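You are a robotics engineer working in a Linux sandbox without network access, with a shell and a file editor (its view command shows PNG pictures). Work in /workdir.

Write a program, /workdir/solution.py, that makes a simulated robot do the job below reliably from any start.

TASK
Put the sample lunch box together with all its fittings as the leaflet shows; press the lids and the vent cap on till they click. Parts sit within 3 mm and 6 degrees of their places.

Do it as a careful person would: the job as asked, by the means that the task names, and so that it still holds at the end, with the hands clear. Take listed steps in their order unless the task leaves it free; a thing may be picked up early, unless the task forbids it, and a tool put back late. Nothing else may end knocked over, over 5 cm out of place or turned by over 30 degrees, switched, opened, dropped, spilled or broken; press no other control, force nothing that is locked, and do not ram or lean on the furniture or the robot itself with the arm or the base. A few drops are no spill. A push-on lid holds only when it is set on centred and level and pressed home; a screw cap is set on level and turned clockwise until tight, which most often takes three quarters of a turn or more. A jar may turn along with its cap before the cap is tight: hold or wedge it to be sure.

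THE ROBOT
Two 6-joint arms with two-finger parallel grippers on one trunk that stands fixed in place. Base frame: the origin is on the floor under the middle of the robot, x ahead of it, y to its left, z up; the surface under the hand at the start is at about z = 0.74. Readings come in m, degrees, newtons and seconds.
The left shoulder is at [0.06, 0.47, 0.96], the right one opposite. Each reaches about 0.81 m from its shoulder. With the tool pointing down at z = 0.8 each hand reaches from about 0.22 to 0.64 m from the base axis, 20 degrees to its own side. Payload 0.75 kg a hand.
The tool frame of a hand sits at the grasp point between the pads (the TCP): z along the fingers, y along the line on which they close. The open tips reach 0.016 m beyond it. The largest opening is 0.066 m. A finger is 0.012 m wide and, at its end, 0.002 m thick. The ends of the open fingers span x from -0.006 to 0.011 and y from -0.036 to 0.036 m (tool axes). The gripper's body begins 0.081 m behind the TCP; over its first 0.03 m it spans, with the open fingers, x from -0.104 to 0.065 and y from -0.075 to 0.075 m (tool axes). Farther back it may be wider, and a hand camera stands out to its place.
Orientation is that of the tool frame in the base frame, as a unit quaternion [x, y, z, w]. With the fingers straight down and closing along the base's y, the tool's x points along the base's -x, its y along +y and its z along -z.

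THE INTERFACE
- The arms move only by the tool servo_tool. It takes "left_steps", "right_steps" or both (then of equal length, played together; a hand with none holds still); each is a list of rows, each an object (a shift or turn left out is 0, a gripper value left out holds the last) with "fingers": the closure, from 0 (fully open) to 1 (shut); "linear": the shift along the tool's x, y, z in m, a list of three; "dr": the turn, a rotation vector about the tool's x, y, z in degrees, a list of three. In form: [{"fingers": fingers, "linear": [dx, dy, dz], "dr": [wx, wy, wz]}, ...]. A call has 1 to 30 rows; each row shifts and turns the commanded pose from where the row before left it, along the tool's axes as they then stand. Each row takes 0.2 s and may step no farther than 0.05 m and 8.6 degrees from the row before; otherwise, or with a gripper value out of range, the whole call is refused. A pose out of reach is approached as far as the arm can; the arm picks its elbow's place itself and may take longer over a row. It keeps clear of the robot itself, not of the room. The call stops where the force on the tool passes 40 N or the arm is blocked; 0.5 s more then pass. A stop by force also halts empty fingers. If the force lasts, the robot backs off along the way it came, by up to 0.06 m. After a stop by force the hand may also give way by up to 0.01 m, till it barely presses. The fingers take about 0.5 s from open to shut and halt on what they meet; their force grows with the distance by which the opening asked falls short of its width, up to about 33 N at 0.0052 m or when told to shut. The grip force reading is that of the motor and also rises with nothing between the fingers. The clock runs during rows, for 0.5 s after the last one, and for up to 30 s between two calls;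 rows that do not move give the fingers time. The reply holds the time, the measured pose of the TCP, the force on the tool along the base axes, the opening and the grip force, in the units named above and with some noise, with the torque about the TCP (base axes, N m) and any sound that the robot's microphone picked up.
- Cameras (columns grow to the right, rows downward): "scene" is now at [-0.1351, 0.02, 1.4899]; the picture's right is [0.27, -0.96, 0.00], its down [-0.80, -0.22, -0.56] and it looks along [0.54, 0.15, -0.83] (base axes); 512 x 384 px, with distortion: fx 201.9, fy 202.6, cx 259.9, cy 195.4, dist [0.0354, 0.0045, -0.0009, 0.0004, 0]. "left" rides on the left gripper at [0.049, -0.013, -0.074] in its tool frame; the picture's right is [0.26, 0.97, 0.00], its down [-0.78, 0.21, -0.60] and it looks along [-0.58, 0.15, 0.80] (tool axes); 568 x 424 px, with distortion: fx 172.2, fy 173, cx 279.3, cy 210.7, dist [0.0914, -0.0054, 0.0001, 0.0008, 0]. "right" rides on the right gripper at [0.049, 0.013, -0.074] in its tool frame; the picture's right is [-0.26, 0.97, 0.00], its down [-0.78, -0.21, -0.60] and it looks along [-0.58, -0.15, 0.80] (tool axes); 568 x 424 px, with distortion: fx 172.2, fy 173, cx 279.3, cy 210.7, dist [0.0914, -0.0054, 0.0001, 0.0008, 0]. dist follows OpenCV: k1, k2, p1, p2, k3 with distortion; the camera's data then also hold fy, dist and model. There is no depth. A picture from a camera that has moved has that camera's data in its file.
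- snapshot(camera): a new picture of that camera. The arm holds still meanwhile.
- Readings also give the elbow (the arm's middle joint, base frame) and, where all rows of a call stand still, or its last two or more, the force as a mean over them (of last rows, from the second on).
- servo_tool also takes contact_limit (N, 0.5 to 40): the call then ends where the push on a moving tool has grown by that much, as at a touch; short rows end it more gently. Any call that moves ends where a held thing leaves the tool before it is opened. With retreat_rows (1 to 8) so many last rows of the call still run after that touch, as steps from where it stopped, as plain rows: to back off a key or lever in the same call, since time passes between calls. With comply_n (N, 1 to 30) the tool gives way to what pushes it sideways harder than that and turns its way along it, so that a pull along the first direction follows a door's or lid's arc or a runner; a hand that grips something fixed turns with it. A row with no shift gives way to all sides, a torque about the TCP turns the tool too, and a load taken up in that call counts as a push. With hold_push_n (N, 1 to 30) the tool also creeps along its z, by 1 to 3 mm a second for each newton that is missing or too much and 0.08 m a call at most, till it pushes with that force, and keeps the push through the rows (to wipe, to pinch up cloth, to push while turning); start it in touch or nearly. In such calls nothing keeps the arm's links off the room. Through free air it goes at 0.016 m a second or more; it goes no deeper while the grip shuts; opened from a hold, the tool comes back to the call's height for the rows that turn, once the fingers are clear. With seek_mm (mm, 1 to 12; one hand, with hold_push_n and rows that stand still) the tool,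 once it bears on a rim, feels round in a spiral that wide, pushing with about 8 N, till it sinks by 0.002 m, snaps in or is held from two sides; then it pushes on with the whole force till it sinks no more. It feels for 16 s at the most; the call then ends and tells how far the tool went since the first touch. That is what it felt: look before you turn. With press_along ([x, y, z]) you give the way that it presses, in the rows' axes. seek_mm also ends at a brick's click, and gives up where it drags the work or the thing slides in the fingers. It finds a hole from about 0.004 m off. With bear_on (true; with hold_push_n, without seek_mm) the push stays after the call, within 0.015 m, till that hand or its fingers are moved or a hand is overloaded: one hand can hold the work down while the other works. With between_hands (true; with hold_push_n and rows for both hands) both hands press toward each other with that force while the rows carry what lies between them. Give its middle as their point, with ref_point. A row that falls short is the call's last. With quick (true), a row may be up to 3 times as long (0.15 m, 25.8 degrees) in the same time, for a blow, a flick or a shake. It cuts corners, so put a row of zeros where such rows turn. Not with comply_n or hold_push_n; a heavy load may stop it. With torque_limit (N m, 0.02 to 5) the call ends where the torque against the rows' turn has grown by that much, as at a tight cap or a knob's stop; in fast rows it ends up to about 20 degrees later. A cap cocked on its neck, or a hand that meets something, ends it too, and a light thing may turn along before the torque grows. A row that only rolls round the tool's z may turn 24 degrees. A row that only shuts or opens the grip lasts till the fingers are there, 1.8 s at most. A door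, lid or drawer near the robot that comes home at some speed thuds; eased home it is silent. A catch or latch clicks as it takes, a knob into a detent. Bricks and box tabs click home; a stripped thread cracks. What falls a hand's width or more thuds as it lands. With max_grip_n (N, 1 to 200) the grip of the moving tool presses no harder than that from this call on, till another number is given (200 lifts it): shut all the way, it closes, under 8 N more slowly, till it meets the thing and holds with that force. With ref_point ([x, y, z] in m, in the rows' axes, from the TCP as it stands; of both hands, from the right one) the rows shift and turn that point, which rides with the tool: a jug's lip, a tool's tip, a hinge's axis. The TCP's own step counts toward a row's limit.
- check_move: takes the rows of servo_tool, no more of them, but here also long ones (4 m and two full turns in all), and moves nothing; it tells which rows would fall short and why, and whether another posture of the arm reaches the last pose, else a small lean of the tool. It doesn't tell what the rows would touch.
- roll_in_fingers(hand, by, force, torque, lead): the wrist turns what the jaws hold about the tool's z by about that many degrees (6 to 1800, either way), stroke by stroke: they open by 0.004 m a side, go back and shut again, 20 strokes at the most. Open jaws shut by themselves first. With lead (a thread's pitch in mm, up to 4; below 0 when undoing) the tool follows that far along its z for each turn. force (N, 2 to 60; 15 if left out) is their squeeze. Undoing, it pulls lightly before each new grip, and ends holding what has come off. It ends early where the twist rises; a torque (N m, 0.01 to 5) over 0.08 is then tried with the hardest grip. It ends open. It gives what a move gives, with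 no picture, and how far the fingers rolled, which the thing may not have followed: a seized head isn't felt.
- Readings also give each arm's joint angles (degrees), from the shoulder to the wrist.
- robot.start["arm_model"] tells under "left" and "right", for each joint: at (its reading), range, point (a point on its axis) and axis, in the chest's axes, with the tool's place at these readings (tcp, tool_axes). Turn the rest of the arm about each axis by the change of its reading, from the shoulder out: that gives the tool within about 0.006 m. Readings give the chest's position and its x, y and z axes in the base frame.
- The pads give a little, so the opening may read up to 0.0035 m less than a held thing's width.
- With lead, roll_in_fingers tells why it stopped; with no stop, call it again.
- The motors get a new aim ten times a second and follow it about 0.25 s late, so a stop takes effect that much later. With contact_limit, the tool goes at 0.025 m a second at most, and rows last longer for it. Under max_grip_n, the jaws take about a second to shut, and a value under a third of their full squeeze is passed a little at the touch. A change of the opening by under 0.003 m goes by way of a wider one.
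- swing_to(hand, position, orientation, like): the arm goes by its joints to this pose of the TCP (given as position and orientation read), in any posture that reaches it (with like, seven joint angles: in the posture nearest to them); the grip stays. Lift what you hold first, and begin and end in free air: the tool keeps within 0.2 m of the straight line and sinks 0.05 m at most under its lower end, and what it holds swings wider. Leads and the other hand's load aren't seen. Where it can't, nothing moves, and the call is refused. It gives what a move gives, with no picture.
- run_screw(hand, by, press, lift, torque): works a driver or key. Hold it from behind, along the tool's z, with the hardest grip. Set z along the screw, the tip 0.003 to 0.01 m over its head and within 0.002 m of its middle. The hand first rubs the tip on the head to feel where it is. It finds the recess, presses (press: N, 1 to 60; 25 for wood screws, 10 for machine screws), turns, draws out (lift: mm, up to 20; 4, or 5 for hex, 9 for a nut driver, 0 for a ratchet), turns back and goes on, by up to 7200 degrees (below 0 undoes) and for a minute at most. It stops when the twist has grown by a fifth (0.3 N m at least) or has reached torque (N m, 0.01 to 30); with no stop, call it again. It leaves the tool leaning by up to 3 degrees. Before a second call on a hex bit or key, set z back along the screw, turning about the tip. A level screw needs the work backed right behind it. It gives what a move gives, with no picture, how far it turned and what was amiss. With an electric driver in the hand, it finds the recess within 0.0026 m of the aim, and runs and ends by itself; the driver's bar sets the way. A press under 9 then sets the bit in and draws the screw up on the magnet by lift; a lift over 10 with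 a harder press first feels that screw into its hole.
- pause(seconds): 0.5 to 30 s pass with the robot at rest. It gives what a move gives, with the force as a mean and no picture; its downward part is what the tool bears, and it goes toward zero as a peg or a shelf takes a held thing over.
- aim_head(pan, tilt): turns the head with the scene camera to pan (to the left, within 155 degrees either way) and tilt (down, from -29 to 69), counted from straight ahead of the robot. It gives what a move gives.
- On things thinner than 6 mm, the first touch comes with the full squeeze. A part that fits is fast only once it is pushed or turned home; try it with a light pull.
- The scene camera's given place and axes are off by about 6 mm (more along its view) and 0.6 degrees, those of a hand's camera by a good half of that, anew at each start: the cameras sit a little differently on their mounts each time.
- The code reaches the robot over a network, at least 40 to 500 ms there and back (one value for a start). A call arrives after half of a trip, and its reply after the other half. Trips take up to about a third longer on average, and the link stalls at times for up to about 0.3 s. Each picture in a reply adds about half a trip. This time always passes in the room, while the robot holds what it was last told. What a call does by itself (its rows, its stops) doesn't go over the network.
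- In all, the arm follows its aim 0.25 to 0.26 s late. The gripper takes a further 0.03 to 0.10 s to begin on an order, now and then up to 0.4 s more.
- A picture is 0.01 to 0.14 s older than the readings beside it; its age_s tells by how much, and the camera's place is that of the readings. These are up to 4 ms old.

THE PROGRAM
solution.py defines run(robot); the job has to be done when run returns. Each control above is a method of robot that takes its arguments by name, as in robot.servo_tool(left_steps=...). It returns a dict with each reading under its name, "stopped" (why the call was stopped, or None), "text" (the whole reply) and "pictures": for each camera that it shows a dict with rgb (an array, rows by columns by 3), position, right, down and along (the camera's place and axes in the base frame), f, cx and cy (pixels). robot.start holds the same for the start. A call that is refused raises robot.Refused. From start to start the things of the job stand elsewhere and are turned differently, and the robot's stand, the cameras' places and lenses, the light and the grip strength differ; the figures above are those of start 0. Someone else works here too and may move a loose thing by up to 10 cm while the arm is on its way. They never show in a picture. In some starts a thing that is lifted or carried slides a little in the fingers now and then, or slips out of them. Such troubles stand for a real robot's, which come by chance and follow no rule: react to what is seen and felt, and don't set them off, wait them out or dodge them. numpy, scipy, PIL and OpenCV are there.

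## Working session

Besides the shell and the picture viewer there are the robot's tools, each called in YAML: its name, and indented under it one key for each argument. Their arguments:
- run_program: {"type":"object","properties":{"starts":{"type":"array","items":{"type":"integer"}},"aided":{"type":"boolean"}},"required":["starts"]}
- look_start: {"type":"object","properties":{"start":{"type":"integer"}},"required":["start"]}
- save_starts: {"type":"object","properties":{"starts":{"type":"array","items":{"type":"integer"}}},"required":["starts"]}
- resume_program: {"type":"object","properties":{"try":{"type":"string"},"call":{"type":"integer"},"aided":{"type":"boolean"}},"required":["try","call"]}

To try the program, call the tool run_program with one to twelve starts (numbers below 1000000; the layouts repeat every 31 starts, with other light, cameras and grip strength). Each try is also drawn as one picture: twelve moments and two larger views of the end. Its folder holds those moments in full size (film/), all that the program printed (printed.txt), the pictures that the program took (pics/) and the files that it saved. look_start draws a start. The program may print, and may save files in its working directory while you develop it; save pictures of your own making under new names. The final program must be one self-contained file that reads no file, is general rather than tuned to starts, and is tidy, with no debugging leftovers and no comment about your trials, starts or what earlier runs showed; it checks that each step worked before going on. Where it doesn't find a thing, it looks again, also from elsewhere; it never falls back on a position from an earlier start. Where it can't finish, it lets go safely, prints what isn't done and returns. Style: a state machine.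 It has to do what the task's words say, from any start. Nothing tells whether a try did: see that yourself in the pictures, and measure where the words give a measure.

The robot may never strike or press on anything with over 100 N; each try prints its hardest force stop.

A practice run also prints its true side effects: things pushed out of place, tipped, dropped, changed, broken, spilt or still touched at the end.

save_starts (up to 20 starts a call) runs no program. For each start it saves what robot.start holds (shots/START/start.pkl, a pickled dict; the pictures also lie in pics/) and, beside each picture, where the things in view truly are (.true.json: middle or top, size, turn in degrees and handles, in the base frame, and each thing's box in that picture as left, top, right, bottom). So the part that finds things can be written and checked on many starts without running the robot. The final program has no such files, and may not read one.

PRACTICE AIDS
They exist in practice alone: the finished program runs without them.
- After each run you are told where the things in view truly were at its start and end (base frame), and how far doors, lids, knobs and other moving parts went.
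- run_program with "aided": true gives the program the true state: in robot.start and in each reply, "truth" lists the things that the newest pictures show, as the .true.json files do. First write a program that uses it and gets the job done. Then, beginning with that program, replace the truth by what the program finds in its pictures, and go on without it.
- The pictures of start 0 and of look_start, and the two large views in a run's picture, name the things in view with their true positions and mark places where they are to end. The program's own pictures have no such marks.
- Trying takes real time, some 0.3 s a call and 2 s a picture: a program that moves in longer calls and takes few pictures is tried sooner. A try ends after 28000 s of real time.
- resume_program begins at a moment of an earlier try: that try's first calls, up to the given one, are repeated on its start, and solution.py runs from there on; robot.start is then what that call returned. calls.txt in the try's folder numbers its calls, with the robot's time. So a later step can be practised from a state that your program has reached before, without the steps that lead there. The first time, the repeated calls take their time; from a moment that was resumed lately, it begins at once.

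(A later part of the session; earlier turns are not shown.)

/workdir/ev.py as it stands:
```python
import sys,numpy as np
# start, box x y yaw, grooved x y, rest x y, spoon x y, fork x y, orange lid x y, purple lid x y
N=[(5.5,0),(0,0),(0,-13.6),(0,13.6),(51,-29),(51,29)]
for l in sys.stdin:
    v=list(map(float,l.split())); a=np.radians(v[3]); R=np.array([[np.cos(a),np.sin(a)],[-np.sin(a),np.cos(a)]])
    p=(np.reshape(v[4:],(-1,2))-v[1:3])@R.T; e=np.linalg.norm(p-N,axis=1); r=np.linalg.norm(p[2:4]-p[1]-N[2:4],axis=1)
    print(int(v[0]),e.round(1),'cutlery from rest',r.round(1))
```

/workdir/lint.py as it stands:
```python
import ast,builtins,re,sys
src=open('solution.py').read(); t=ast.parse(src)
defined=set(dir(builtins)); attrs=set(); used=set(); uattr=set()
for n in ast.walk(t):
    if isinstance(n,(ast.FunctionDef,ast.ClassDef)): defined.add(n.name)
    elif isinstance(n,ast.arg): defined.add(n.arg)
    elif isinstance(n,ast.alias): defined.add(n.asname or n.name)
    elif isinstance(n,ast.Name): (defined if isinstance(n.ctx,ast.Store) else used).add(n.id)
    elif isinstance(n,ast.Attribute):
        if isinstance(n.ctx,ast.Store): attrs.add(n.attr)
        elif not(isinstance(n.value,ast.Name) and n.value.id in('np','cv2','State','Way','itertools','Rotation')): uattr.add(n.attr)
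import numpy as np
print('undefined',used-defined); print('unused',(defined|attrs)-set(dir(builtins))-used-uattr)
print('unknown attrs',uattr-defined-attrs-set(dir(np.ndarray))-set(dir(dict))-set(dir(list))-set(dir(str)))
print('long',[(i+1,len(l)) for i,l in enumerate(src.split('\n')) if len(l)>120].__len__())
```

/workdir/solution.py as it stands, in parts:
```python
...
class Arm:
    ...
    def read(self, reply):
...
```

run_program:
  starts: [191,192,193,194,195,196,197,198,199,200,201,202]

```text
start 191: the program ran to its end; ended at 800 s after 467 calls; force stops 0; side effects: none; picture: runs/041_start191/film.png
truly, at the start (base frame, m): sample lunch box middle [0.476, -0.032, 0.771], turned -90.0 degrees; grooved divider middle [0.522, 0.133, 0.744], turned -38.0 degrees; short divider middle [0.321, 0.167, 0.762], turned -99.0 degrees; orange sauce pot middle [0.333, -0.183, 0.754], turned 81.0 degrees; purple sauce pot middle [0.316, -0.323, 0.754], turned 36.0 degrees; cutlery rest middle [0.6, 0.243, 0.744], turned 174.0 degrees; thick spoon middle [0.332, -0.018, 0.746], turned -90.0 degrees; thick fork middle [0.378, -0.059, 0.746], turned -96.0 degrees; orange pot lid middle [0.51, -0.188, 0.746], turned -165.0 degrees; purple pot lid middle [0.413, -0.185, 0.746], turned -7.0 degrees; lunch box lid middle [0.638, -0.119, 0.757], turned -87.0 degrees; vent cap middle [0.368, -0.237, 0.748], turned -156.0 degrees; two numeral middle [0.385, -0.367, 0.78], turned -90.0 degrees; yuan sign middle [0.465, -0.367, 0.78], turned -90.0 degrees; seven numeral middle [0.385, -0.423, 0.78], turned -90.0 degrees; divider holder middle [0.343, 0.164, 0.748], turned -99.0 degrees
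truly, at the end (base frame, m): sample lunch box middle [0.477, -0.033, 0.771], turned -88.0 degrees; grooved divider middle [0.477, -0.039, 0.761], turned 2.0 degrees; cutlery rest middle [0.477, -0.034, 0.783], turned 92.0 degrees; thick spoon middle [0.462, -0.033, 0.789], turned -88.0 degrees; thick fork middle [0.49, -0.034, 0.789], turned -88.0 degrees; orange pot lid middle [0.45, -0.086, 0.77], turned -165.0 degrees; purple pot lid middle [0.507, -0.083, 0.77], turned -77.0 degrees; lunch box lid middle [0.477, -0.033, 0.813], turned -88.0 degrees; vent cap middle [0.477, -0.033, 0.83], turned 115.0 degrees; seven numeral middle [0.385, -0.423, 0.78], turned -90.0 degrees; two numeral middle [0.385, -0.367, 0.78], turned -90.0 degrees; nine numeral middle [0.465, -0.423, 0.78], turned -90.0 degrees; lantern roof middle [0.405, 0.56, 0.775], turned -90.0 degrees; yellow pane middle [0.531, 0.505, 0.811], turned -90.0 degrees; yuan sign middle [0.465, -0.367, 0.78], turned -90.0 degrees; red pane middle [0.528, 0.585, 0.811], turned -90.0 degrees
The lunch box is put together.

start 192: the program ran to its end; ended at 1205 s after 581 calls; force stops 0; side effects: none; picture: runs/041_start192/film.png
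truly, at the start (base frame, m): sample lunch box middle [0.418, 0.033, 0.771], turned -88.0 degrees; grooved divider middle [0.222, 0.18, 0.744], turned -83.0 degrees; short divider middle [0.288, 0.25, 0.762], turned -90.0 degrees; orange sauce pot middle [0.336, -0.143, 0.754], turned -75.0 degrees; purple sauce pot middle [0.501, -0.17, 0.754], turned 141.0 degrees; cutlery rest middle [0.526, 0.29, 0.744], turned 122.0 degrees; thick spoon middle [0.273, 0.06, 0.746], turned -90.0 degrees; thick fork middle [0.315, -0.03, 0.746], turned -86.0 degrees; orange pot lid middle [0.536, -0.072, 0.746], turned 2.0 degrees; purple pot lid middle [0.249, -0.062, 0.746], turned 6.0 degrees; lunch box lid middle [0.567, 0.083, 0.757], turned -90.0 degrees; vent cap middle [0.277, -0.144, 0.748], turned 74.0 degrees; two numeral middle [0.335, -0.267, 0.78], turned -90.0 degrees; yuan sign middle [0.415, -0.267, 0.78], turned -90.0 degrees; seven numeral middle [0.335, -0.323, 0.78], turned -90.0 degrees; nine numeral middle [0.415, -0.323, 0.78], turned -90.0 degrees
truly, at the end (base frame, m): sample lunch box middle [0.417, 0.028, 0.771], turned -88.0 degrees; grooved divider middle [0.417, 0.023, 0.761], turned 2.0 degrees; orange sauce pot middle [0.39, -0.023, 0.758], turned 106.0 degrees; cutlery rest middle [0.417, 0.028, 0.783], turned -88.0 degrees; thick spoon middle [0.403, 0.027, 0.789], turned -88.0 degrees; thick fork middle [0.432, 0.028, 0.789], turned -88.0 degrees; orange pot lid middle [0.39, -0.023, 0.77], turned -18.0 degrees; purple pot lid middle [0.448, -0.021, 0.77], turned -152.0 degrees; lunch box lid middle [0.417, 0.028, 0.813], turned -88.0 degrees; vent cap middle [0.417, 0.028, 0.83], turned 16.0 degrees; numeral rail middle [0.3, -0.51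, 0.758], turned -90.0 degrees; seven numeral middle [0.335, -0.323, 0.78], turned -90.0 degrees; yellow pane middle [0.482, 0.605, 0.811], turned -90.0 degrees; price stand base middle [0.425, -0.51, 0.751], turned -90.0 degrees; nine numeral middle [0.415, -0.323, 0.78], turned -90.0 degrees; yellow pane middle [0.523, 0.605, 0.811], turned -90.0 degrees
Setback: the cutlery rest can't be set down as it is held.
Setback: the spoon lies differently.
Setback: the fingers don't get down to the box lid.
Setback: the box lid is not where it was.
The lunch box is put together.

start 193: the program ran to its end; ended at 1172 s after 639 calls; force stops 0; side effects: none; picture: runs/041_start193/film.png
truly, at the start (base frame, m): sample lunch box middle [0.469, 0.026, 0.771], turned -89.0 degrees; grooved divider middle [0.515, 0.278, 0.744], turned 98.0 degrees; short divider middle [0.308, 0.17, 0.762], turned -86.0 degrees; orange sauce pot middle [0.341, -0.212, 0.754], turned -143.0 degrees; purple sauce pot middle [0.509, -0.228, 0.754], turned -121.0 degrees; cutlery rest middle [0.615, 0.255, 0.744], turned -81.0 degrees; thick spoon middle [0.303, -0.014, 0.746], turned 114.0 degrees; thick fork middle [0.373, 0.01, 0.746], turned -90.0 degrees; orange pot lid middle [0.425, -0.15, 0.746], turned 67.0 degrees; purple pot lid middle [0.562, -0.143, 0.746], turned -152.0 degrees; lunch box lid middle [0.62, 0.01, 0.757], turned -90.0 degrees; vent cap middle [0.654, -0.135, 0.748], turned 19.0 degrees; divider holder middle [0.33, 0.172, 0.748], turned -86.0 degrees; two numeral middle [0.385, -0.317, 0.78], turned -90.0 degrees; yuan sign middle [0.465, -0.317, 0.78], turned -90.0 degrees; seven numeral middle [0.385, -0.373, 0.78], turned -90.0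 degrees
truly, at the end (base frame, m): sample lunch box middle [0.466, 0.027, 0.771], turned -87.0 degrees; grooved divider middle [0.467, 0.021, 0.761], turned 3.0 degrees; orange sauce pot middle [0.44, -0.026, 0.758], turned 138.0 degrees; cutlery rest middle [0.466, 0.026, 0.783], turned -87.0 degrees; thick spoon middle [0.453, 0.026, 0.789], turned -87.0 degrees; thick fork middle [0.478, 0.026, 0.789], turned -87.0 degrees; orange pot lid middle [0.44, -0.026, 0.77], turned -110.0 degrees; purple pot lid middle [0.498, -0.023, 0.77], turned -173.0 degrees; lunch box lid middle [0.466, 0.027, 0.813], turned -87.0 degrees; vent cap middle [0.466, 0.027, 0.83], turned 93.0 degrees; seven numeral middle [0.385, -0.373, 0.78], turned -90.0 degrees; numeral rail middle [0.35, -0.56, 0.758], turned -90.0 degrees; two numeral middle [0.385, -0.317, 0.78], turned -90.0 degrees; nine numeral middle [0.465, -0.373, 0.78], turned -90.0 degrees; yellow pane middle [0.532, 0.555, 0.811], turned -90.0 degrees; lantern roof middle [0.405, 0.61, 0.775], turned -90.0 degrees
Setback: the box lid doesn't go into its place.
The lunch box is put together.

start 194: the program ran to its end; ended at 1089 s after 551 calls; force stops 0; side effects: none; picture: runs/041_start194/film.png
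truly, at the start (base frame, m): sample lunch box middle [0.419, -0.008, 0.771], turned -91.0 degrees; grooved divider middle [0.303, 0.25, 0.744], turned 96.0 degrees; short divider middle [0.351, 0.193, 0.762], turned -90.0 degrees; orange sauce pot middle [0.272, -0.102, 0.754], turned 156.0 degrees; purple sauce pot middle [0.383, -0.173, 0.754], turned -152.0 degrees; cutlery rest middle [0.565, 0.231, 0.744], turned 174.0 degrees; thick spoon middle [0.251, 0.049, 0.746], turned -87.0 degrees; thick fork middle [0.319, 0.01, 0.746], turned -90.0 degrees; orange pot lid middle [0.265, -0.176, 0.746], turned -131.0 degrees; purple pot lid middle [0.537, -0.2, 0.746], turned 63.0 degrees; lunch box lid middle [0.591, -0.038, 0.757], turned -91.0 degrees; vent cap middle [0.246, -0.272, 0.748], turned 95.0 degrees; divider holder middle [0.373, 0.193, 0.748], turned -90.0 degrees; two numeral middle [0.335, -0.317, 0.78], turned -90.0 degrees; yuan sign middle [0.415, -0.317, 0.78], turned -90.0 degrees; seven numeral middle [0.335, -0.373, 0.78], turned -90.0 degrees
truly, at the end (base frame, m): sample lunch box middle [0.421, -0.012, 0.771], turned -91.0 degrees; grooved divider middle [0.421, -0.018, 0.761], turned -1.0 degrees; cutlery rest middle [0.421, -0.011, 0.783], turned 90.0 degrees; thick spoon middle [0.407, -0.01, 0.789], turned -91.0 degrees; thick fork middle [0.434, -0.011, 0.789], turned -90.0 degrees; orange pot lid middle [0.391, -0.062, 0.77], turned 176.0 degrees; purple pot lid middle [0.449, -0.063, 0.77], turned 72.0 degrees; lunch box lid middle [0.421, -0.012, 0.813], turned -91.0 degrees; vent cap middle [0.421, -0.012, 0.83], turned 14.0 degrees; seven numeral middle [0.335, -0.373, 0.78], turned -90.0 degrees; yellow pane middle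 [0.482, 0.555, 0.811], turned -90.0 degrees; nine numeral middle [0.415, -0.373, 0.78], turned -90.0 degrees; two numeral middle [0.335, -0.317, 0.78], turned -90.0 degrees; numeral rail middle [0.3, -0.56, 0.758], turned -90.0 degrees; yellow pane middle [0.523, 0.555, 0.811], turned -90.0 degrees; lantern roof middle [0.355, 0.61, 0.775], turned -90.0 degrees
The lunch box is put together.

start 195: the program ran to its end; ended at 973 s after 575 calls; force stops 0; side effects: none; picture: runs/041_start195/film.png
truly, at the start (base frame, m): sample lunch box middle [0.463, 0.067, 0.771], turned -101.0 degrees; grooved divider middle [0.283, 0.111, 0.744], turned 87.0 degrees; short divider middle [0.355, 0.27, 0.762], turned -90.0 degrees; orange sauce pot middle [0.525, -0.081, 0.754], turned 92.0 degrees; purple sauce pot middle [0.301, -0.119, 0.754], turned 89.0 degrees; cutlery rest middle [0.558, 0.281, 0.744], turned 158.0 degrees; thick spoon middle [0.355, 0.019, 0.746], turned -89.0 degrees; thick fork middle [0.297, 0.362, 0.746], turned 93.0 degrees; orange pot lid middle [0.434, -0.078, 0.746], turned 171.0 degrees; purple pot lid middle [0.618, -0.116, 0.746], turned 105.0 degrees; lunch box lid middle [0.62, 0.06, 0.757], turned -90.0 degrees; vent cap middle [0.455, -0.169, 0.748], turned -124.0 degrees; two numeral middle [0.385, -0.267, 0.78], turned -90.0 degrees; yuan sign middle [0.465, -0.267, 0.78], turned -90.0 degrees; seven numeral middle [0.385, -0.323, 0.78], turned -90.0 degrees; nine numeral middle [0.465, -0.323, 0.78], turned -90.0 degrees
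truly, at the end (base frame, m): sample lunch box middle [0.471, 0.067, 0.771], turned -101.0 degrees; grooved divider middle [0.47, 0.061, 0.761], turned -11.0 degrees; cutlery rest middle [0.47, 0.066, 0.783], turned 79.0 degrees; thick spoon middle [0.458, 0.069, 0.789], turned -101.0 degrees; thick fork middle [0.484, 0.063, 0.789], turned -102.0 degrees; orange pot lid middle [0.432, 0.023, 0.77], turned 140.0 degrees; purple pot lid middle [0.49, 0.011, 0.77], turned 144.0 degrees; lunch box lid middle [0.471, 0.067, 0.813], turned -101.0 degrees; vent cap middle [0.471, 0.067, 0.83], turned -9.0 degrees; numeral rail middle [0.35, -0.51, 0.758], turned -90.0 degrees; seven numeral middle [0.385, -0.323, 0.78], turned -90.0 degrees; price stand base middle [0.475, -0.51, 0.751], turned -90.0 degrees; nine numeral middle [0.465, -0.323, 0.78], turned -90.0 degrees; yellow pane middle [0.532, 0.605, 0.811], turned -90.0 degrees; two numeral middle [0.385, -0.267, 0.78], turned -90.0 degrees; lantern roof middle [0.405, 0.66, 0.775], turned -90.0 degrees
Setback: the left arm was halted (stopped in row 4 (left hand): the held thing left the tool; the commanded pose is now the measured one).
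Setback: the cutlery rest lies differently.
The lunch box is put together.

start 196: the program ran to its end; ended at 1037 s after 587 calls; force stops 0; side effects: none; picture: runs/041_start196/film.png
truly, at the start (base frame, m): sample lunch box middle [0.43, 0.01, 0.771], turned -90.0 degrees; grooved divider middle [0.36, 0.273, 0.744], turned 147.0 degrees; short divider middle [0.265, 0.202, 0.762], turned -90.0 degrees; orange sauce pot middle [0.327, -0.226, 0.754], turned 76.0 degrees; purple sauce pot middle [0.567, -0.145, 0.754], turned 19.0 degrees; cutlery rest middle [0.539, 0.248, 0.744], turned -78.0 degrees; thick spoon middle [0.249, -0.016, 0.746], turned -89.0 degrees; thick fork middle [0.315, -0.006, 0.746], turned -88.0 degrees; orange pot lid middle [0.32, -0.149, 0.746], turned 73.0 degrees; purple pot lid middle [0.574, -0.257, 0.746], turned -53.0 degrees; lunch box lid middle [0.57, 0.01, 0.757], turned -90.0 degrees; vent cap middle [0.437, -0.146, 0.748], turned -14.0 degrees; two numeral middle [0.335, -0.317, 0.78], turned -90.0 degrees; divider holder middle [0.287, 0.202, 0.748], turned -90.0 degrees; yuan sign middle [0.415, -0.317, 0.78], turned -90.0 degrees; seven numeral middle [0.335, -0.373, 0.78], turned -90.0 degrees
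truly, at the end (base frame, m): sample lunch box middle [0.427, -0.001, 0.771], turned -90.0 degrees; grooved divider middle [0.427, -0.007, 0.761], turned 0.0 degrees; orange sauce pot middle [0.399, -0.053, 0.758], turned 106.0 degrees; cutlery rest middle [0.428, -0.001, 0.783], turned -90.0 degrees; thick spoon middle [0.415, -0.002, 0.789], turned -90.0 degrees; thick fork middle [0.442, -0.001, 0.789], turned -90.0 degrees; orange pot lid middle [0.399, -0.053, 0.77], turned -107.0 degrees; purple pot lid middle [0.457, -0.052, 0.77], turned -44.0 degrees; lunch box lid middle [0.427, -0.001, 0.813], turned -89.0 degrees; vent cap middle [0.427, -0.001, 0.83], turned -24.0 degrees; seven numeral middle [0.335, -0.373, 0.78], turned -90.0 degrees; yellow pane middle [0.481, 0.555, 0.811], turned -90.0 degrees; nine numeral middle [0.415, -0.373, 0.78], turned -90.0 degrees; numeral rail middle [0.3, -0.56, 0.758], turned -90.0 degrees; two numeral middle [0.335, -0.317, 0.78], turned -90.0 degrees; yellow pane middle [0.523, 0.555, 0.811], turned -90.0 degrees
The lunch box is put together.

start 197: the program ran to its end; ended at 776 s after 487 calls; force stops 0; side effects: none; picture: runs/041_start197/film.png
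truly, at the start (base frame, m): sample lunch box middle [0.424, 0.125, 0.771], turned -93.0 degrees; grooved divider middle [0.376, 0.332, 0.762], turned 88.0 degrees; short divider middle [0.335, 0.333, 0.762], turned -92.0 degrees; orange sauce pot middle [0.414, -0.094, 0.754], turned -159.0 degrees; purple sauce pot middle [0.353, -0.022, 0.754], turned 41.0 degrees; cutlery rest middle [0.527, 0.333, 0.744], turned 146.0 degrees; thick spoon middle [0.257, 0.097, 0.746], turned -84.0 degrees; thick fork middle [0.323, 0.164, 0.746], turned -86.0 degrees; orange pot lid middle [0.484, -0.065, 0.746], turned -110.0 degrees; purple pot lid middle [0.555, -0.028, 0.746], turned -134.0 degrees; lunch box lid middle [0.574, 0.13, 0.757], turned -89.0 degrees; vent cap middle [0.484, -0.141, 0.748], turned 153.0 degrees; two numeral middle [0.335, -0.217, 0.78], turned -90.0 degrees; divider holder middle [0.357, 0.332, 0.748], turned -92.0 degrees; yuan sign middle [0.415, -0.217, 0.78], turned -90.0 degrees; seven numeral middle [0.335, -0.273, 0.78], turned -90.0 degrees
truly, at the end (base frame, m): sample lunch box middle [0.432, 0.12, 0.771], turned -92.0 degrees; grooved divider middle [0.432, 0.114, 0.761], turned -2.0 degrees; orange sauce pot middle [0.402, 0.07, 0.758], turned 130.0 degrees; cutlery rest middle [0.432, 0.119, 0.783], turned -91.0 degrees; thick spoon middle [0.419, 0.12, 0.789], turned -91.0 degrees; thick fork middle [0.445, 0.119, 0.789], turned -91.0 degrees; orange pot lid middle [0.402, 0.07, 0.77], turned 158.0 degrees; purple pot lid middle [0.46, 0.069, 0.77], turned 23.0 degrees; lunch box lid middle [0.432, 0.12, 0.813], turned -91.0 degrees; vent cap middle [0.432, 0.12, 0.83], turned -118.0 degrees; numeral rail middle [0.3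, -0.46, 0.758], turned -90.0 degrees; price stand base middle [0.425, -0.46, 0.751], turned -90.0 degrees; seven numeral middle [0.335, -0.273, 0.78], turned -90.0 degrees; divider holder middle [0.355, 0.333, 0.748], turned -92.0 degrees; yellow pane middle [0.482, 0.655, 0.811], turned -90.0 degrees; nine numeral middle [0.415, -0.273, 0.78], turned -90.0 degrees
Setback: the purple pot lid doesn't go into its place.
The lunch box is put together.

start 198: the program ran to its end; ended at 1013 s after 563 calls; force stops 0; side effects: none; picture: runs/041_start198/film.png
truly, at the start (base frame, m): sample lunch box middle [0.469, 0.002, 0.771], turned -93.0 degrees; grooved divider middle [0.555, 0.143, 0.744], turned 5.0 degrees; short divider middle [0.345, 0.214, 0.762], turned -75.0 degrees; orange sauce pot middle [0.541, -0.146, 0.754], turned 89.0 degrees; purple sauce pot middle [0.339, -0.211, 0.754], turned -165.0 degrees; cutlery rest middle [0.537, 0.292, 0.744], turned 58.0 degrees; thick spoon middle [0.306, 0.05, 0.746], turned -97.0 degrees; thick fork middle [0.363, 0.005, 0.746], turned -90.0 degrees; orange pot lid middle [0.63, -0.229, 0.746], turned 109.0 degrees; purple pot lid middle [0.321, -0.116, 0.746], turned -131.0 degrees; lunch box lid middle [0.62, 0.01, 0.757], turned -90.0 degrees; vent cap middle [0.465, -0.161, 0.748], turned -44.0 degrees; two numeral middle [0.385, -0.317, 0.78], turned -90.0 degrees; seven numeral middle [0.385, -0.373, 0.78], turned -90.0 degrees; yuan sign middle [0.465, -0.317, 0.78], turned -90.0 degrees; nine numeral middle [0.465, -0.373, 0.78], turned -90.0 degrees
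truly, at the end (base frame, m): sample lunch box middle [0.463, 0.0, 0.771], turned -92.0 degrees; grooved divider middle [0.464, -0.006, 0.761], turned -2.0 degrees; orange sauce pot middle [0.433, -0.05, 0.758], turned 57.0 degrees; cutlery rest middle [0.463, -0.001, 0.783], turned -92.0 degrees; thick spoon middle [0.449, 0.0, 0.789], turned -92.0 degrees; thick fork middle [0.476, -0.001, 0.789], turned -92.0 degrees; orange pot lid middle [0.433, -0.05, 0.77], turned 78.0 degrees; purple pot lid middle [0.491, -0.053, 0.77], turned 37.0 degrees; lunch box lid middle [0.463, 0.0, 0.813], turned -92.0 degrees; vent cap middle [0.463, 0.0, 0.83], turned 54.0 degrees; seven numeral middle [0.385, -0.373, 0.78], turned -90.0 degrees; numeral rail middle [0.35, -0.56, 0.758], turned -90.0 degrees; nine numeral middle [0.465, -0.373, 0.78], turned -90.0 degrees; two numeral middle [0.385, -0.317, 0.78], turned -90.0 degrees; yellow pane middle [0.531, 0.555, 0.811], turned -90.0 degrees; lantern roof middle [0.405, 0.61, 0.775], turned -90.0 degrees
The lunch box is put together.

start 199: the program ran to its end; ended at 1229 s after 630 calls; force stops 0; side effects: none; picture: runs/041_start199/film.png
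truly, at the start (base frame, m): sample lunch box middle [0.48, 0.06, 0.771], turned -90.0 degrees; grooved divider middle [0.335, 0.291, 0.744], turned -92.0 degrees; short divider middle [0.389, 0.27, 0.762], turned -88.0 degrees; orange sauce pot middle [0.369, -0.143, 0.754], turned 136.0 degrees; purple sauce pot middle [0.677, -0.105, 0.754], turned 107.0 degrees; cutlery rest middle [0.619, 0.266, 0.744], turned 138.0 degrees; thick spoon middle [0.332, 0.04, 0.746], turned -90.0 degrees; thick fork middle [0.374, 0.068, 0.746], turned -87.0 degrees; orange pot lid middle [0.46, -0.153, 0.746], turned -52.0 degrees; purple pot lid middle [0.593, -0.094, 0.746], turned -21.0 degrees; lunch box lid middle [0.645, 0.062, 0.757], turned -90.0 degrees; vent cap middle [0.351, -0.068, 0.748], turned -171.0 degrees; two numeral middle [0.385, -0.267, 0.78], turned -90.0 degrees; seven numeral middle [0.385, -0.323, 0.78], turned -90.0 degrees; yuan sign middle [0.465, -0.267, 0.78], turned -90.0 degrees; nine numeral middle [0.465, -0.323, 0.78], turned -90.0 degrees
truly, at the end (base frame, m): sample lunch box middle [0.489, 0.061, 0.771], turned -89.0 degrees; grooved divider middle [0.489, 0.055, 0.761], turned 1.0 degrees; orange sauce pot middle [0.461, 0.009, 0.758], turned 68.0 degrees; cutlery rest middle [0.488, 0.06, 0.783], turned 91.0 degrees; thick spoon middle [0.476, 0.06, 0.789], turned -89.0 degrees; thick fork middle [0.503, 0.06, 0.789], turned -89.0 degrees; orange pot lid middle [0.461, 0.009, 0.77], turned 178.0 degrees; purple pot lid middle [0.519, 0.01, 0.77], turned 118.0 degrees; lunch box lid middle [0.489, 0.061, 0.813], turned -89.0 degrees; vent cap middle [0.489, 0.061, 0.83], turned 160.0 degrees; numeral rail middle [0.35, -0.51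, 0.758], turned -90.0 degrees; seven numeral middle [0.385, -0.323, 0.78], turned -90.0 degrees; price stand base middle [0.475, -0.51, 0.751], turned -90.0 degrees; nine numeral middle [0.465, -0.323, 0.78], turned -90.0 degrees; yellow pane middle [0.532, 0.605, 0.811], turned -90.0 degrees; two numeral middle [0.385, -0.267, 0.78], turned -90.0 degrees
The lunch box is put together.

start 200: the program ran to its end; ended at 1367 s after 645 calls; force stops 0; side effects: none; picture: runs/041_start200/film.png
truly, at the start (base frame, m): sample lunch box middle [0.48, 0.01, 0.771], turned -90.0 degrees; grooved divider middle [0.64, 0.242, 0.744], turned -120.0 degrees; short divider middle [0.322, 0.192, 0.762], turned -97.0 degrees; orange sauce pot middle [0.49, -0.212, 0.754], turned 146.0 degrees; purple sauce pot middle [0.318, -0.219, 0.754], turned -18.0 degrees; cutlery rest middle [0.5, 0.281, 0.744], turned -65.0 degrees; thick spoon middle [0.316, 0.028, 0.746], turned -84.0 degrees; thick fork middle [0.374, 0.021, 0.746], turned -79.0 degrees; orange pot lid middle [0.569, -0.175, 0.746], turned -173.0 degrees; purple pot lid middle [0.402, -0.163, 0.746], turned -97.0 degrees; lunch box lid middle [0.62, 0.01, 0.757], turned -90.0 degrees; vent cap middle [0.409, -0.252, 0.748], turned 44.0 degrees; divider holder middle [0.344, 0.19, 0.748], turned -97.0 degrees; two numeral middle [0.385, -0.317, 0.78], turned -90.0 degrees; seven numeral middle [0.385, -0.373, 0.78], turned -90.0 degrees; yuan sign middle [0.465, -0.317, 0.78], turned -90.0 degrees
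truly, at the end (base frame, m): sample lunch box middle [0.477, 0.007, 0.771], turned -88.0 degrees; grooved divider middle [0.477, 0.002, 0.761], turned 2.0 degrees; orange sauce pot middle [0.449, -0.045, 0.758], turned -33.0 degrees; cutlery rest middle [0.477, 0.007, 0.783], turned -88.0 degrees; thick spoon middle [0.463, 0.006, 0.789], turned -88.0 degrees; thick fork middle [0.49, 0.007, 0.789], turned -88.0 degrees; orange pot lid middle [0.449, -0.045, 0.77], turned 159.0 degrees; purple pot lid middle [0.507, -0.043, 0.77], turned -56.0 degrees; lunch box lid middle [0.477, 0.007, 0.813], turned -88.0 degrees; vent cap middle [0.477, 0.007, 0.83], turned -124.0 degrees; seven numeral middle [0.385, -0.373, 0.78], turned -90.0 degrees; numeral rail middle [0.35, -0.56, 0.758], turned -90.0 degrees; nine numeral middle [0.465, -0.373, 0.78], turned -90.0 degrees; two numeral middle [0.385, -0.317, 0.78], turned -90.0 degrees; yellow pane middle [0.531, 0.555, 0.811], turned -90.0 degrees; lantern roof middle [0.405, 0.61, 0.775], turned -90.0 degrees
Setback: the left arm was halted (stopped in row 13 (left hand): the held thing left the tool; the commanded pose is now the measured one).
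Setback: the cutlery rest doesn't go into its place.
The lunch box is put together.

start 201: the program ran to its end; ended at 1224 s after 690 calls; force stops 0; side effects: none; picture: runs/041_start201/film.png
truly, at the start (base frame, m): sample lunch box middle [0.41, -0.006, 0.771], turned -88.0 degrees; grooved divider middle [0.401, 0.169, 0.744], turned 83.0 degrees; short divider middle [0.261, 0.187, 0.762], turned -89.0 degrees; orange sauce pot middle [0.296, -0.111, 0.754], turned -62.0 degrees; purple sauce pot middle [0.305, -0.199, 0.754], turned -138.0 degrees; cutlery rest middle [0.545, 0.162, 0.744], turned 2.0 degrees; thick spoon middle [0.445, -0.193, 0.746], turned -10.0 degrees; thick fork middle [0.459, 0.28, 0.746], turned 156.0 degrees; orange pot lid middle [0.292, -0.039, 0.746], turned 159.0 degrees; purple pot lid middle [0.561, -0.197, 0.746], turned -134.0 degrees; lunch box lid middle [0.583, 0.01, 0.757], turned -91.0 degrees; vent cap middle [0.232, -0.216, 0.748], turned 145.0 degrees; divider holder middle [0.283, 0.187, 0.748], turned -89.0 degrees; two numeral middle [0.335, -0.317, 0.78], turned -90.0 degrees; yuan sign middle [0.415, -0.317, 0.78], turned -90.0 degrees; seven numeral middle [0.335, -0.373, 0.78], turned -90.0 degrees
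truly, at the end (base frame, m): sample lunch box middle [0.42, -0.009, 0.771], turned -90.0 degrees; grooved divider middle [0.42, -0.015, 0.761], turned 0.0 degrees; orange sauce pot middle [0.39, -0.061, 0.758], turned -32.0 degrees; cutlery rest middle [0.42, -0.01, 0.783], turned -90.0 degrees; thick spoon middle [0.407, -0.01, 0.789], turned -90.0 degrees; thick fork middle [0.434, -0.009, 0.789], turned -90.0 degrees; orange pot lid middle [0.39, -0.061, 0.77], turned 130.0 degrees; purple pot lid middle [0.449, -0.06, 0.77], turned 155.0 degrees; lunch box lid middle [0.42, -0.009, 0.813], turned -90.0 degrees; vent cap middle [0.42, -0.009, 0.83], turned 24.0 degrees; seven numeral middle [0.335, -0.373, 0.78], turned -90.0 degrees; yellow pane middle [0.481, 0.555, 0.811], turned -90.0 degrees; nine numeral middle [0.415, -0.373, 0.78], turned -90.0 degrees; numeral rail middle [0.3, -0.56, 0.758], turned -90.0 degrees; two numeral middle [0.335, -0.317, 0.78], turned -90.0 degrees; yellow pane middle [0.523, 0.555, 0.811], turned -90.0 degrees
Setback: the purple pot is not where it was.
Setback: the box is not where it was.
Setback: the box is not to be found.
The lunch box is put together.

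start 202: the program ran to its end; ended at 803 s after 458 calls; force stops 0; side effects: none; picture: runs/041_start202/film.png
truly, at the start (base frame, m): sample lunch box middle [0.474, 0.018, 0.771], turned -95.0 degrees; grooved divider middle [0.518, 0.264, 0.744], turned -14.0 degrees; short divider middle [0.332, 0.223, 0.762], turned -88.0 degrees; orange sauce pot middle [0.367, -0.069, 0.754], turned -94.0 degrees; purple sauce pot middle [0.323, -0.246, 0.754], turned -90.0 degrees; cutlery rest middle [0.532, 0.186, 0.744], turned -2.0 degrees; thick spoon middle [0.299, 0.006, 0.746], turned -89.0 degrees; thick fork middle [0.369, 0.056, 0.746], turned -89.0 degrees; orange pot lid middle [0.616, -0.185, 0.746], turned 61.0 degrees; purple pot lid middle [0.438, -0.157, 0.746], turned -76.0 degrees; lunch box lid middle [0.64, 0.014, 0.757], turned 83.0 degrees; vent cap middle [0.35, -0.152, 0.748], turned -129.0 degrees; divider holder middle [0.354, 0.223, 0.748], turned -88.0 degrees; two numeral middle [0.385, -0.317, 0.78], turned -90.0 degrees; yuan sign middle [0.465, -0.317, 0.78], turned -90.0 degrees; seven numeral middle [0.385, -0.373, 0.78], turned -90.0 degrees
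truly, at the end (base frame, m): sample lunch box middle [0.474, 0.017, 0.771], turned -94.0 degrees; grooved divider middle [0.474, 0.012, 0.761], turned -4.0 degrees; cutlery rest middle [0.473, 0.017, 0.783], turned -94.0 degrees; thick spoon middle [0.46, 0.018, 0.789], turned -94.0 degrees; thick fork middle [0.487, 0.017, 0.789], turned -95.0 degrees; orange pot lid middle [0.441, -0.031, 0.77], turned 15.0 degrees; purple pot lid middle [0.5, -0.036, 0.77], turned -61.0 degrees; lunch box lid middle [0.474, 0.017, 0.813], turned 85.0 degrees; vent cap middle [0.474, 0.017, 0.83], turned 176.0 degrees; seven numeral middle [0.385, -0.373, 0.78], turned -90.0 degrees; numeral rail middle [0.35, -0.56, 0.758], turned -90.0 degrees; nine numeral middle [0.465, -0.373, 0.78], turned -90.0 degrees; two numeral middle [0.385, -0.317, 0.78], turned -90.0 degrees; yellow pane middle [0.532, 0.555, 0.811], turned -90.0 degrees; lantern roof middle [0.405, 0.61, 0.775], turned -90.0 degrees; yuan sign middle [0.465, -0.317, 0.78], turned -90.0 degrees
The lunch box is put together.
```

```bash
cd /workdir && cp solution.py old/solution_041.py && cp -r src old/src_041 && python3 ev.py <<'E'
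191 477 -33 -88 477 -39 477 -34 462 -33 490 -34 450 -86 507 -83
192 417 28 -88 417 23 417 28 403 27 432 28 390 -23 448 -21
193 466 27 -87 467 21 466 26 453 26 478 26 440 -26 498 -23
194 421 -12 -91 421 -18 421 -11 407 -10 434 -11 391 -62 449 -63
195 471 67 -101 470 61 470 66 458 69 484 63 432 23 490 11
196 427 -1 -89.6 427 -7 428 -1 415 -2 442 -1 399 -53 457 -52
197 432 120 -91.5 432 114 432 119 419 120 445 119 402 70 460 69
198 463 0 -92 464 -6 463 -1 449 0 476 -1 433 -50 491 -53
199 489 61 -89 489 55 488 60 476 60 503 60 461 9 519 10
200 477 7 -88 477 2 477 7 463 6 490 7 449 -45 507 -43
201 420 -9 -90 420 -15 420 -10 407 -10 434 -9 390 -61 449 -60
202 474 17 -94.3 474 12 473 17 460 18 487 17 441 -31 500 -36
E
python3 inside.py 041_start191:477,-33 041_start192:417,28 041_start193:466,27 041_start194:421,-12 041_start195:471,67 041_start196:427,-1 041_start197:432,120 041_start198:463,0 041_start199:489,61 041_start200:477,7 041_start201:420,-9 041_start202:474,17; ls runs/041_start201/pics | grep png | sort -n | sed 's/.png//; s/ight//; s/eft//' | tr '\n' ' '
```

```text
191 [0.5 1.  1.5 1.6 1.  0.8] cutlery from rest [2.  0.8]
192 [0.5 0.  0.7 1.5 1.  1. ] cutlery from rest [0.7 1.5]
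193 [0.9 1.  0.6 2.3 0.6 0.7] cutlery from rest [0.9 1.7]
194 [0.5 1.  1.8 1.4 0.5 0.5] cutlery from rest [0.9 0.6]
195 [0.6 1.4 0.7 1.4 1.  0.5] cutlery from rest [1.4 0.8]
196 [0.5 1.  1.8 1.4 1.  0.7] cutlery from rest [1.1 0.4]
197 [0.5 1.  0.7 0.9 0.4 0.8] cutlery from rest [0.9 0.7]
198 [1.3 1.  0.6 0.8 0.8 1.3] cutlery from rest [0.7 0.8]
199 [0.5 1.4 1.  1.3 0.5 0.5] cutlery from rest [1.6 1.4]
200 [0.5 0.  0.7 0.8 0.8 0.8] cutlery from rest [0.7 0.8]
201 [0.5 1.  1.2 0.4 1.4 0. ] cutlery from rest [0.6 1.1]
202 [0.6 1.  0.4 1.2 0.7 0.9] cutlery from rest [0.6 1.1]
000_l 000_r 000_scene 006_r 009_r 013_r 016_r 022_l 026_l 029_l 033_l 037_l 041_l 044_l 048_l 052_l 056_l 064_r 068_r 071_r 075_r 079_r 082_r 088_l 092_l 097_l 099_l 106_l 109_l 112_r 115_r 126_r 129_r 133_r 145_r 150_l 152_l 159_l 164_l 167_l 178_l 183_r 185_r 192_r 195_r 198_r 207_r 210_r 213_r 217_r 222_r 225_r 229_r 234_r 236_r 242_r 246_r 250_r 258_r 261_r 263_r 270_r 273_r 276_r 282_l 286_l 291_r 294_r 297_r 300_r 306_l 309_l 312_l 315_l 324_r 330_r 333_r 338_r 341_r 345_r 347_r 353_r 356_r 359_l 361_l 371_l 374_l 377_l 386_l 392_r 394_r 400_r 404_r 407_r 417_r 424_l 426_l 432_l 437_l 440_l 451_l 456_r 458_r 465_r 468_r 471_r 480_r 486_l 500_l 504_l 521_l 527_l 540_l 544_l 560_l 565_l 579_l 583_l 600_l 605_l 621_l 625_l 640_l 643_l 645_l 651_l 654_l 657_l 666_l 670_l 675_l 678_l 681_l 683_l 689_l 692_l 695_l 708_l 715_r 717_r 723_r 726_r 729_r 738_r 
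```

View /workdir/v/a.png

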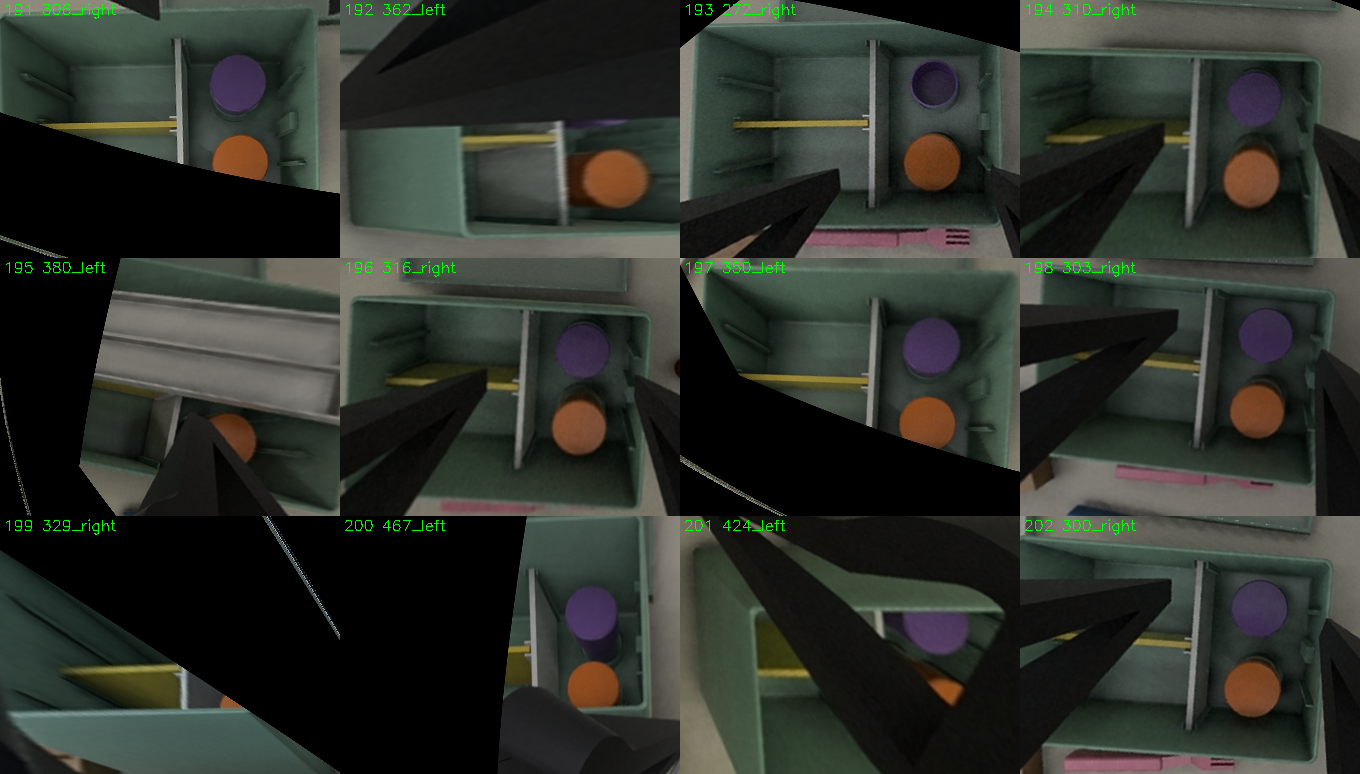

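```bash
cd /workdir && cmp solution.py old/solution_041.py && echo same && wc -l solution.py && python3 lint.py; python3 -c "import ast;ast.parse(open('solution.py').read());print('parses')"; grep -nE "open\(|truth|pickle|np\.load|imread|imwrite|np\.save|import " solution.py | head -30; grep -niE "start [0-9]|trial|earlier run|debug|todo|tuned" solution.py | head; ls; ls -d */ | head -80
```

```text
same
2214 solution.py
undefined {'trouble'}
unused {'press', 'inspect', 'finish', 'release', 'review', '_', 'recover', 'choose', 'approach', 'check', 'calibrate'}
unknown attrs {'svd', 'as_quat', 'simplices', 'volume', 'swing_to', 'cholesky', 'Refused', 'as_rotvec', 'query', 'neighbors', 'setter', 'equations', 'inv', 'snapshot', 'multivariate_normal', 'integers', 'findall', 'servo_tool', 'support', 'default_rng', 'solve', 'normal', '_replace', 'as_matrix', 'permutation'}
long 0
parses
7:import itertools
8:import re
9:from collections import namedtuple
10:from enum import Enum
12:import cv2
13:import numpy as np
14:from scipy.ndimage import gaussian_filter1d
15:from scipy.spatial import ConvexHull, cKDTree
16:from scipy.spatial.transform import Rotation
ba.py
ba2.py
bundle.py
bx.py
cal.py
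ck.py
cmp.py
cols.py
core.py
det.py
dr.sh
e.py
ev.py
exp
fd.py
fitarm.py
fitbox.py
fitbox2.py
fitfing.py
fitfing2.py
fitshape.py
fric.py
ft.sh
geo.py
inside.py
leaf.py
lf.py
lg.sh
lint.py
lr.py
mk.sh
mont.py
ms.py
ms2.py
off.py
old
pics
q.py
refit.py
reg.py
rs.py
runs
shots
show.py
sl.py
sl2.py
sm.sh
solution.py
src
st.py
st2.py
st3.py
st4.py
st5.py
start0
sub.py
t.py
t2.py
t3.py
t4.py
t5.py
t6.py
tab.py
tp.py
up.py
v
zd.py
zs.py
exp/
old/
pics/
runs/
shots/
src/
start0/
v/
```

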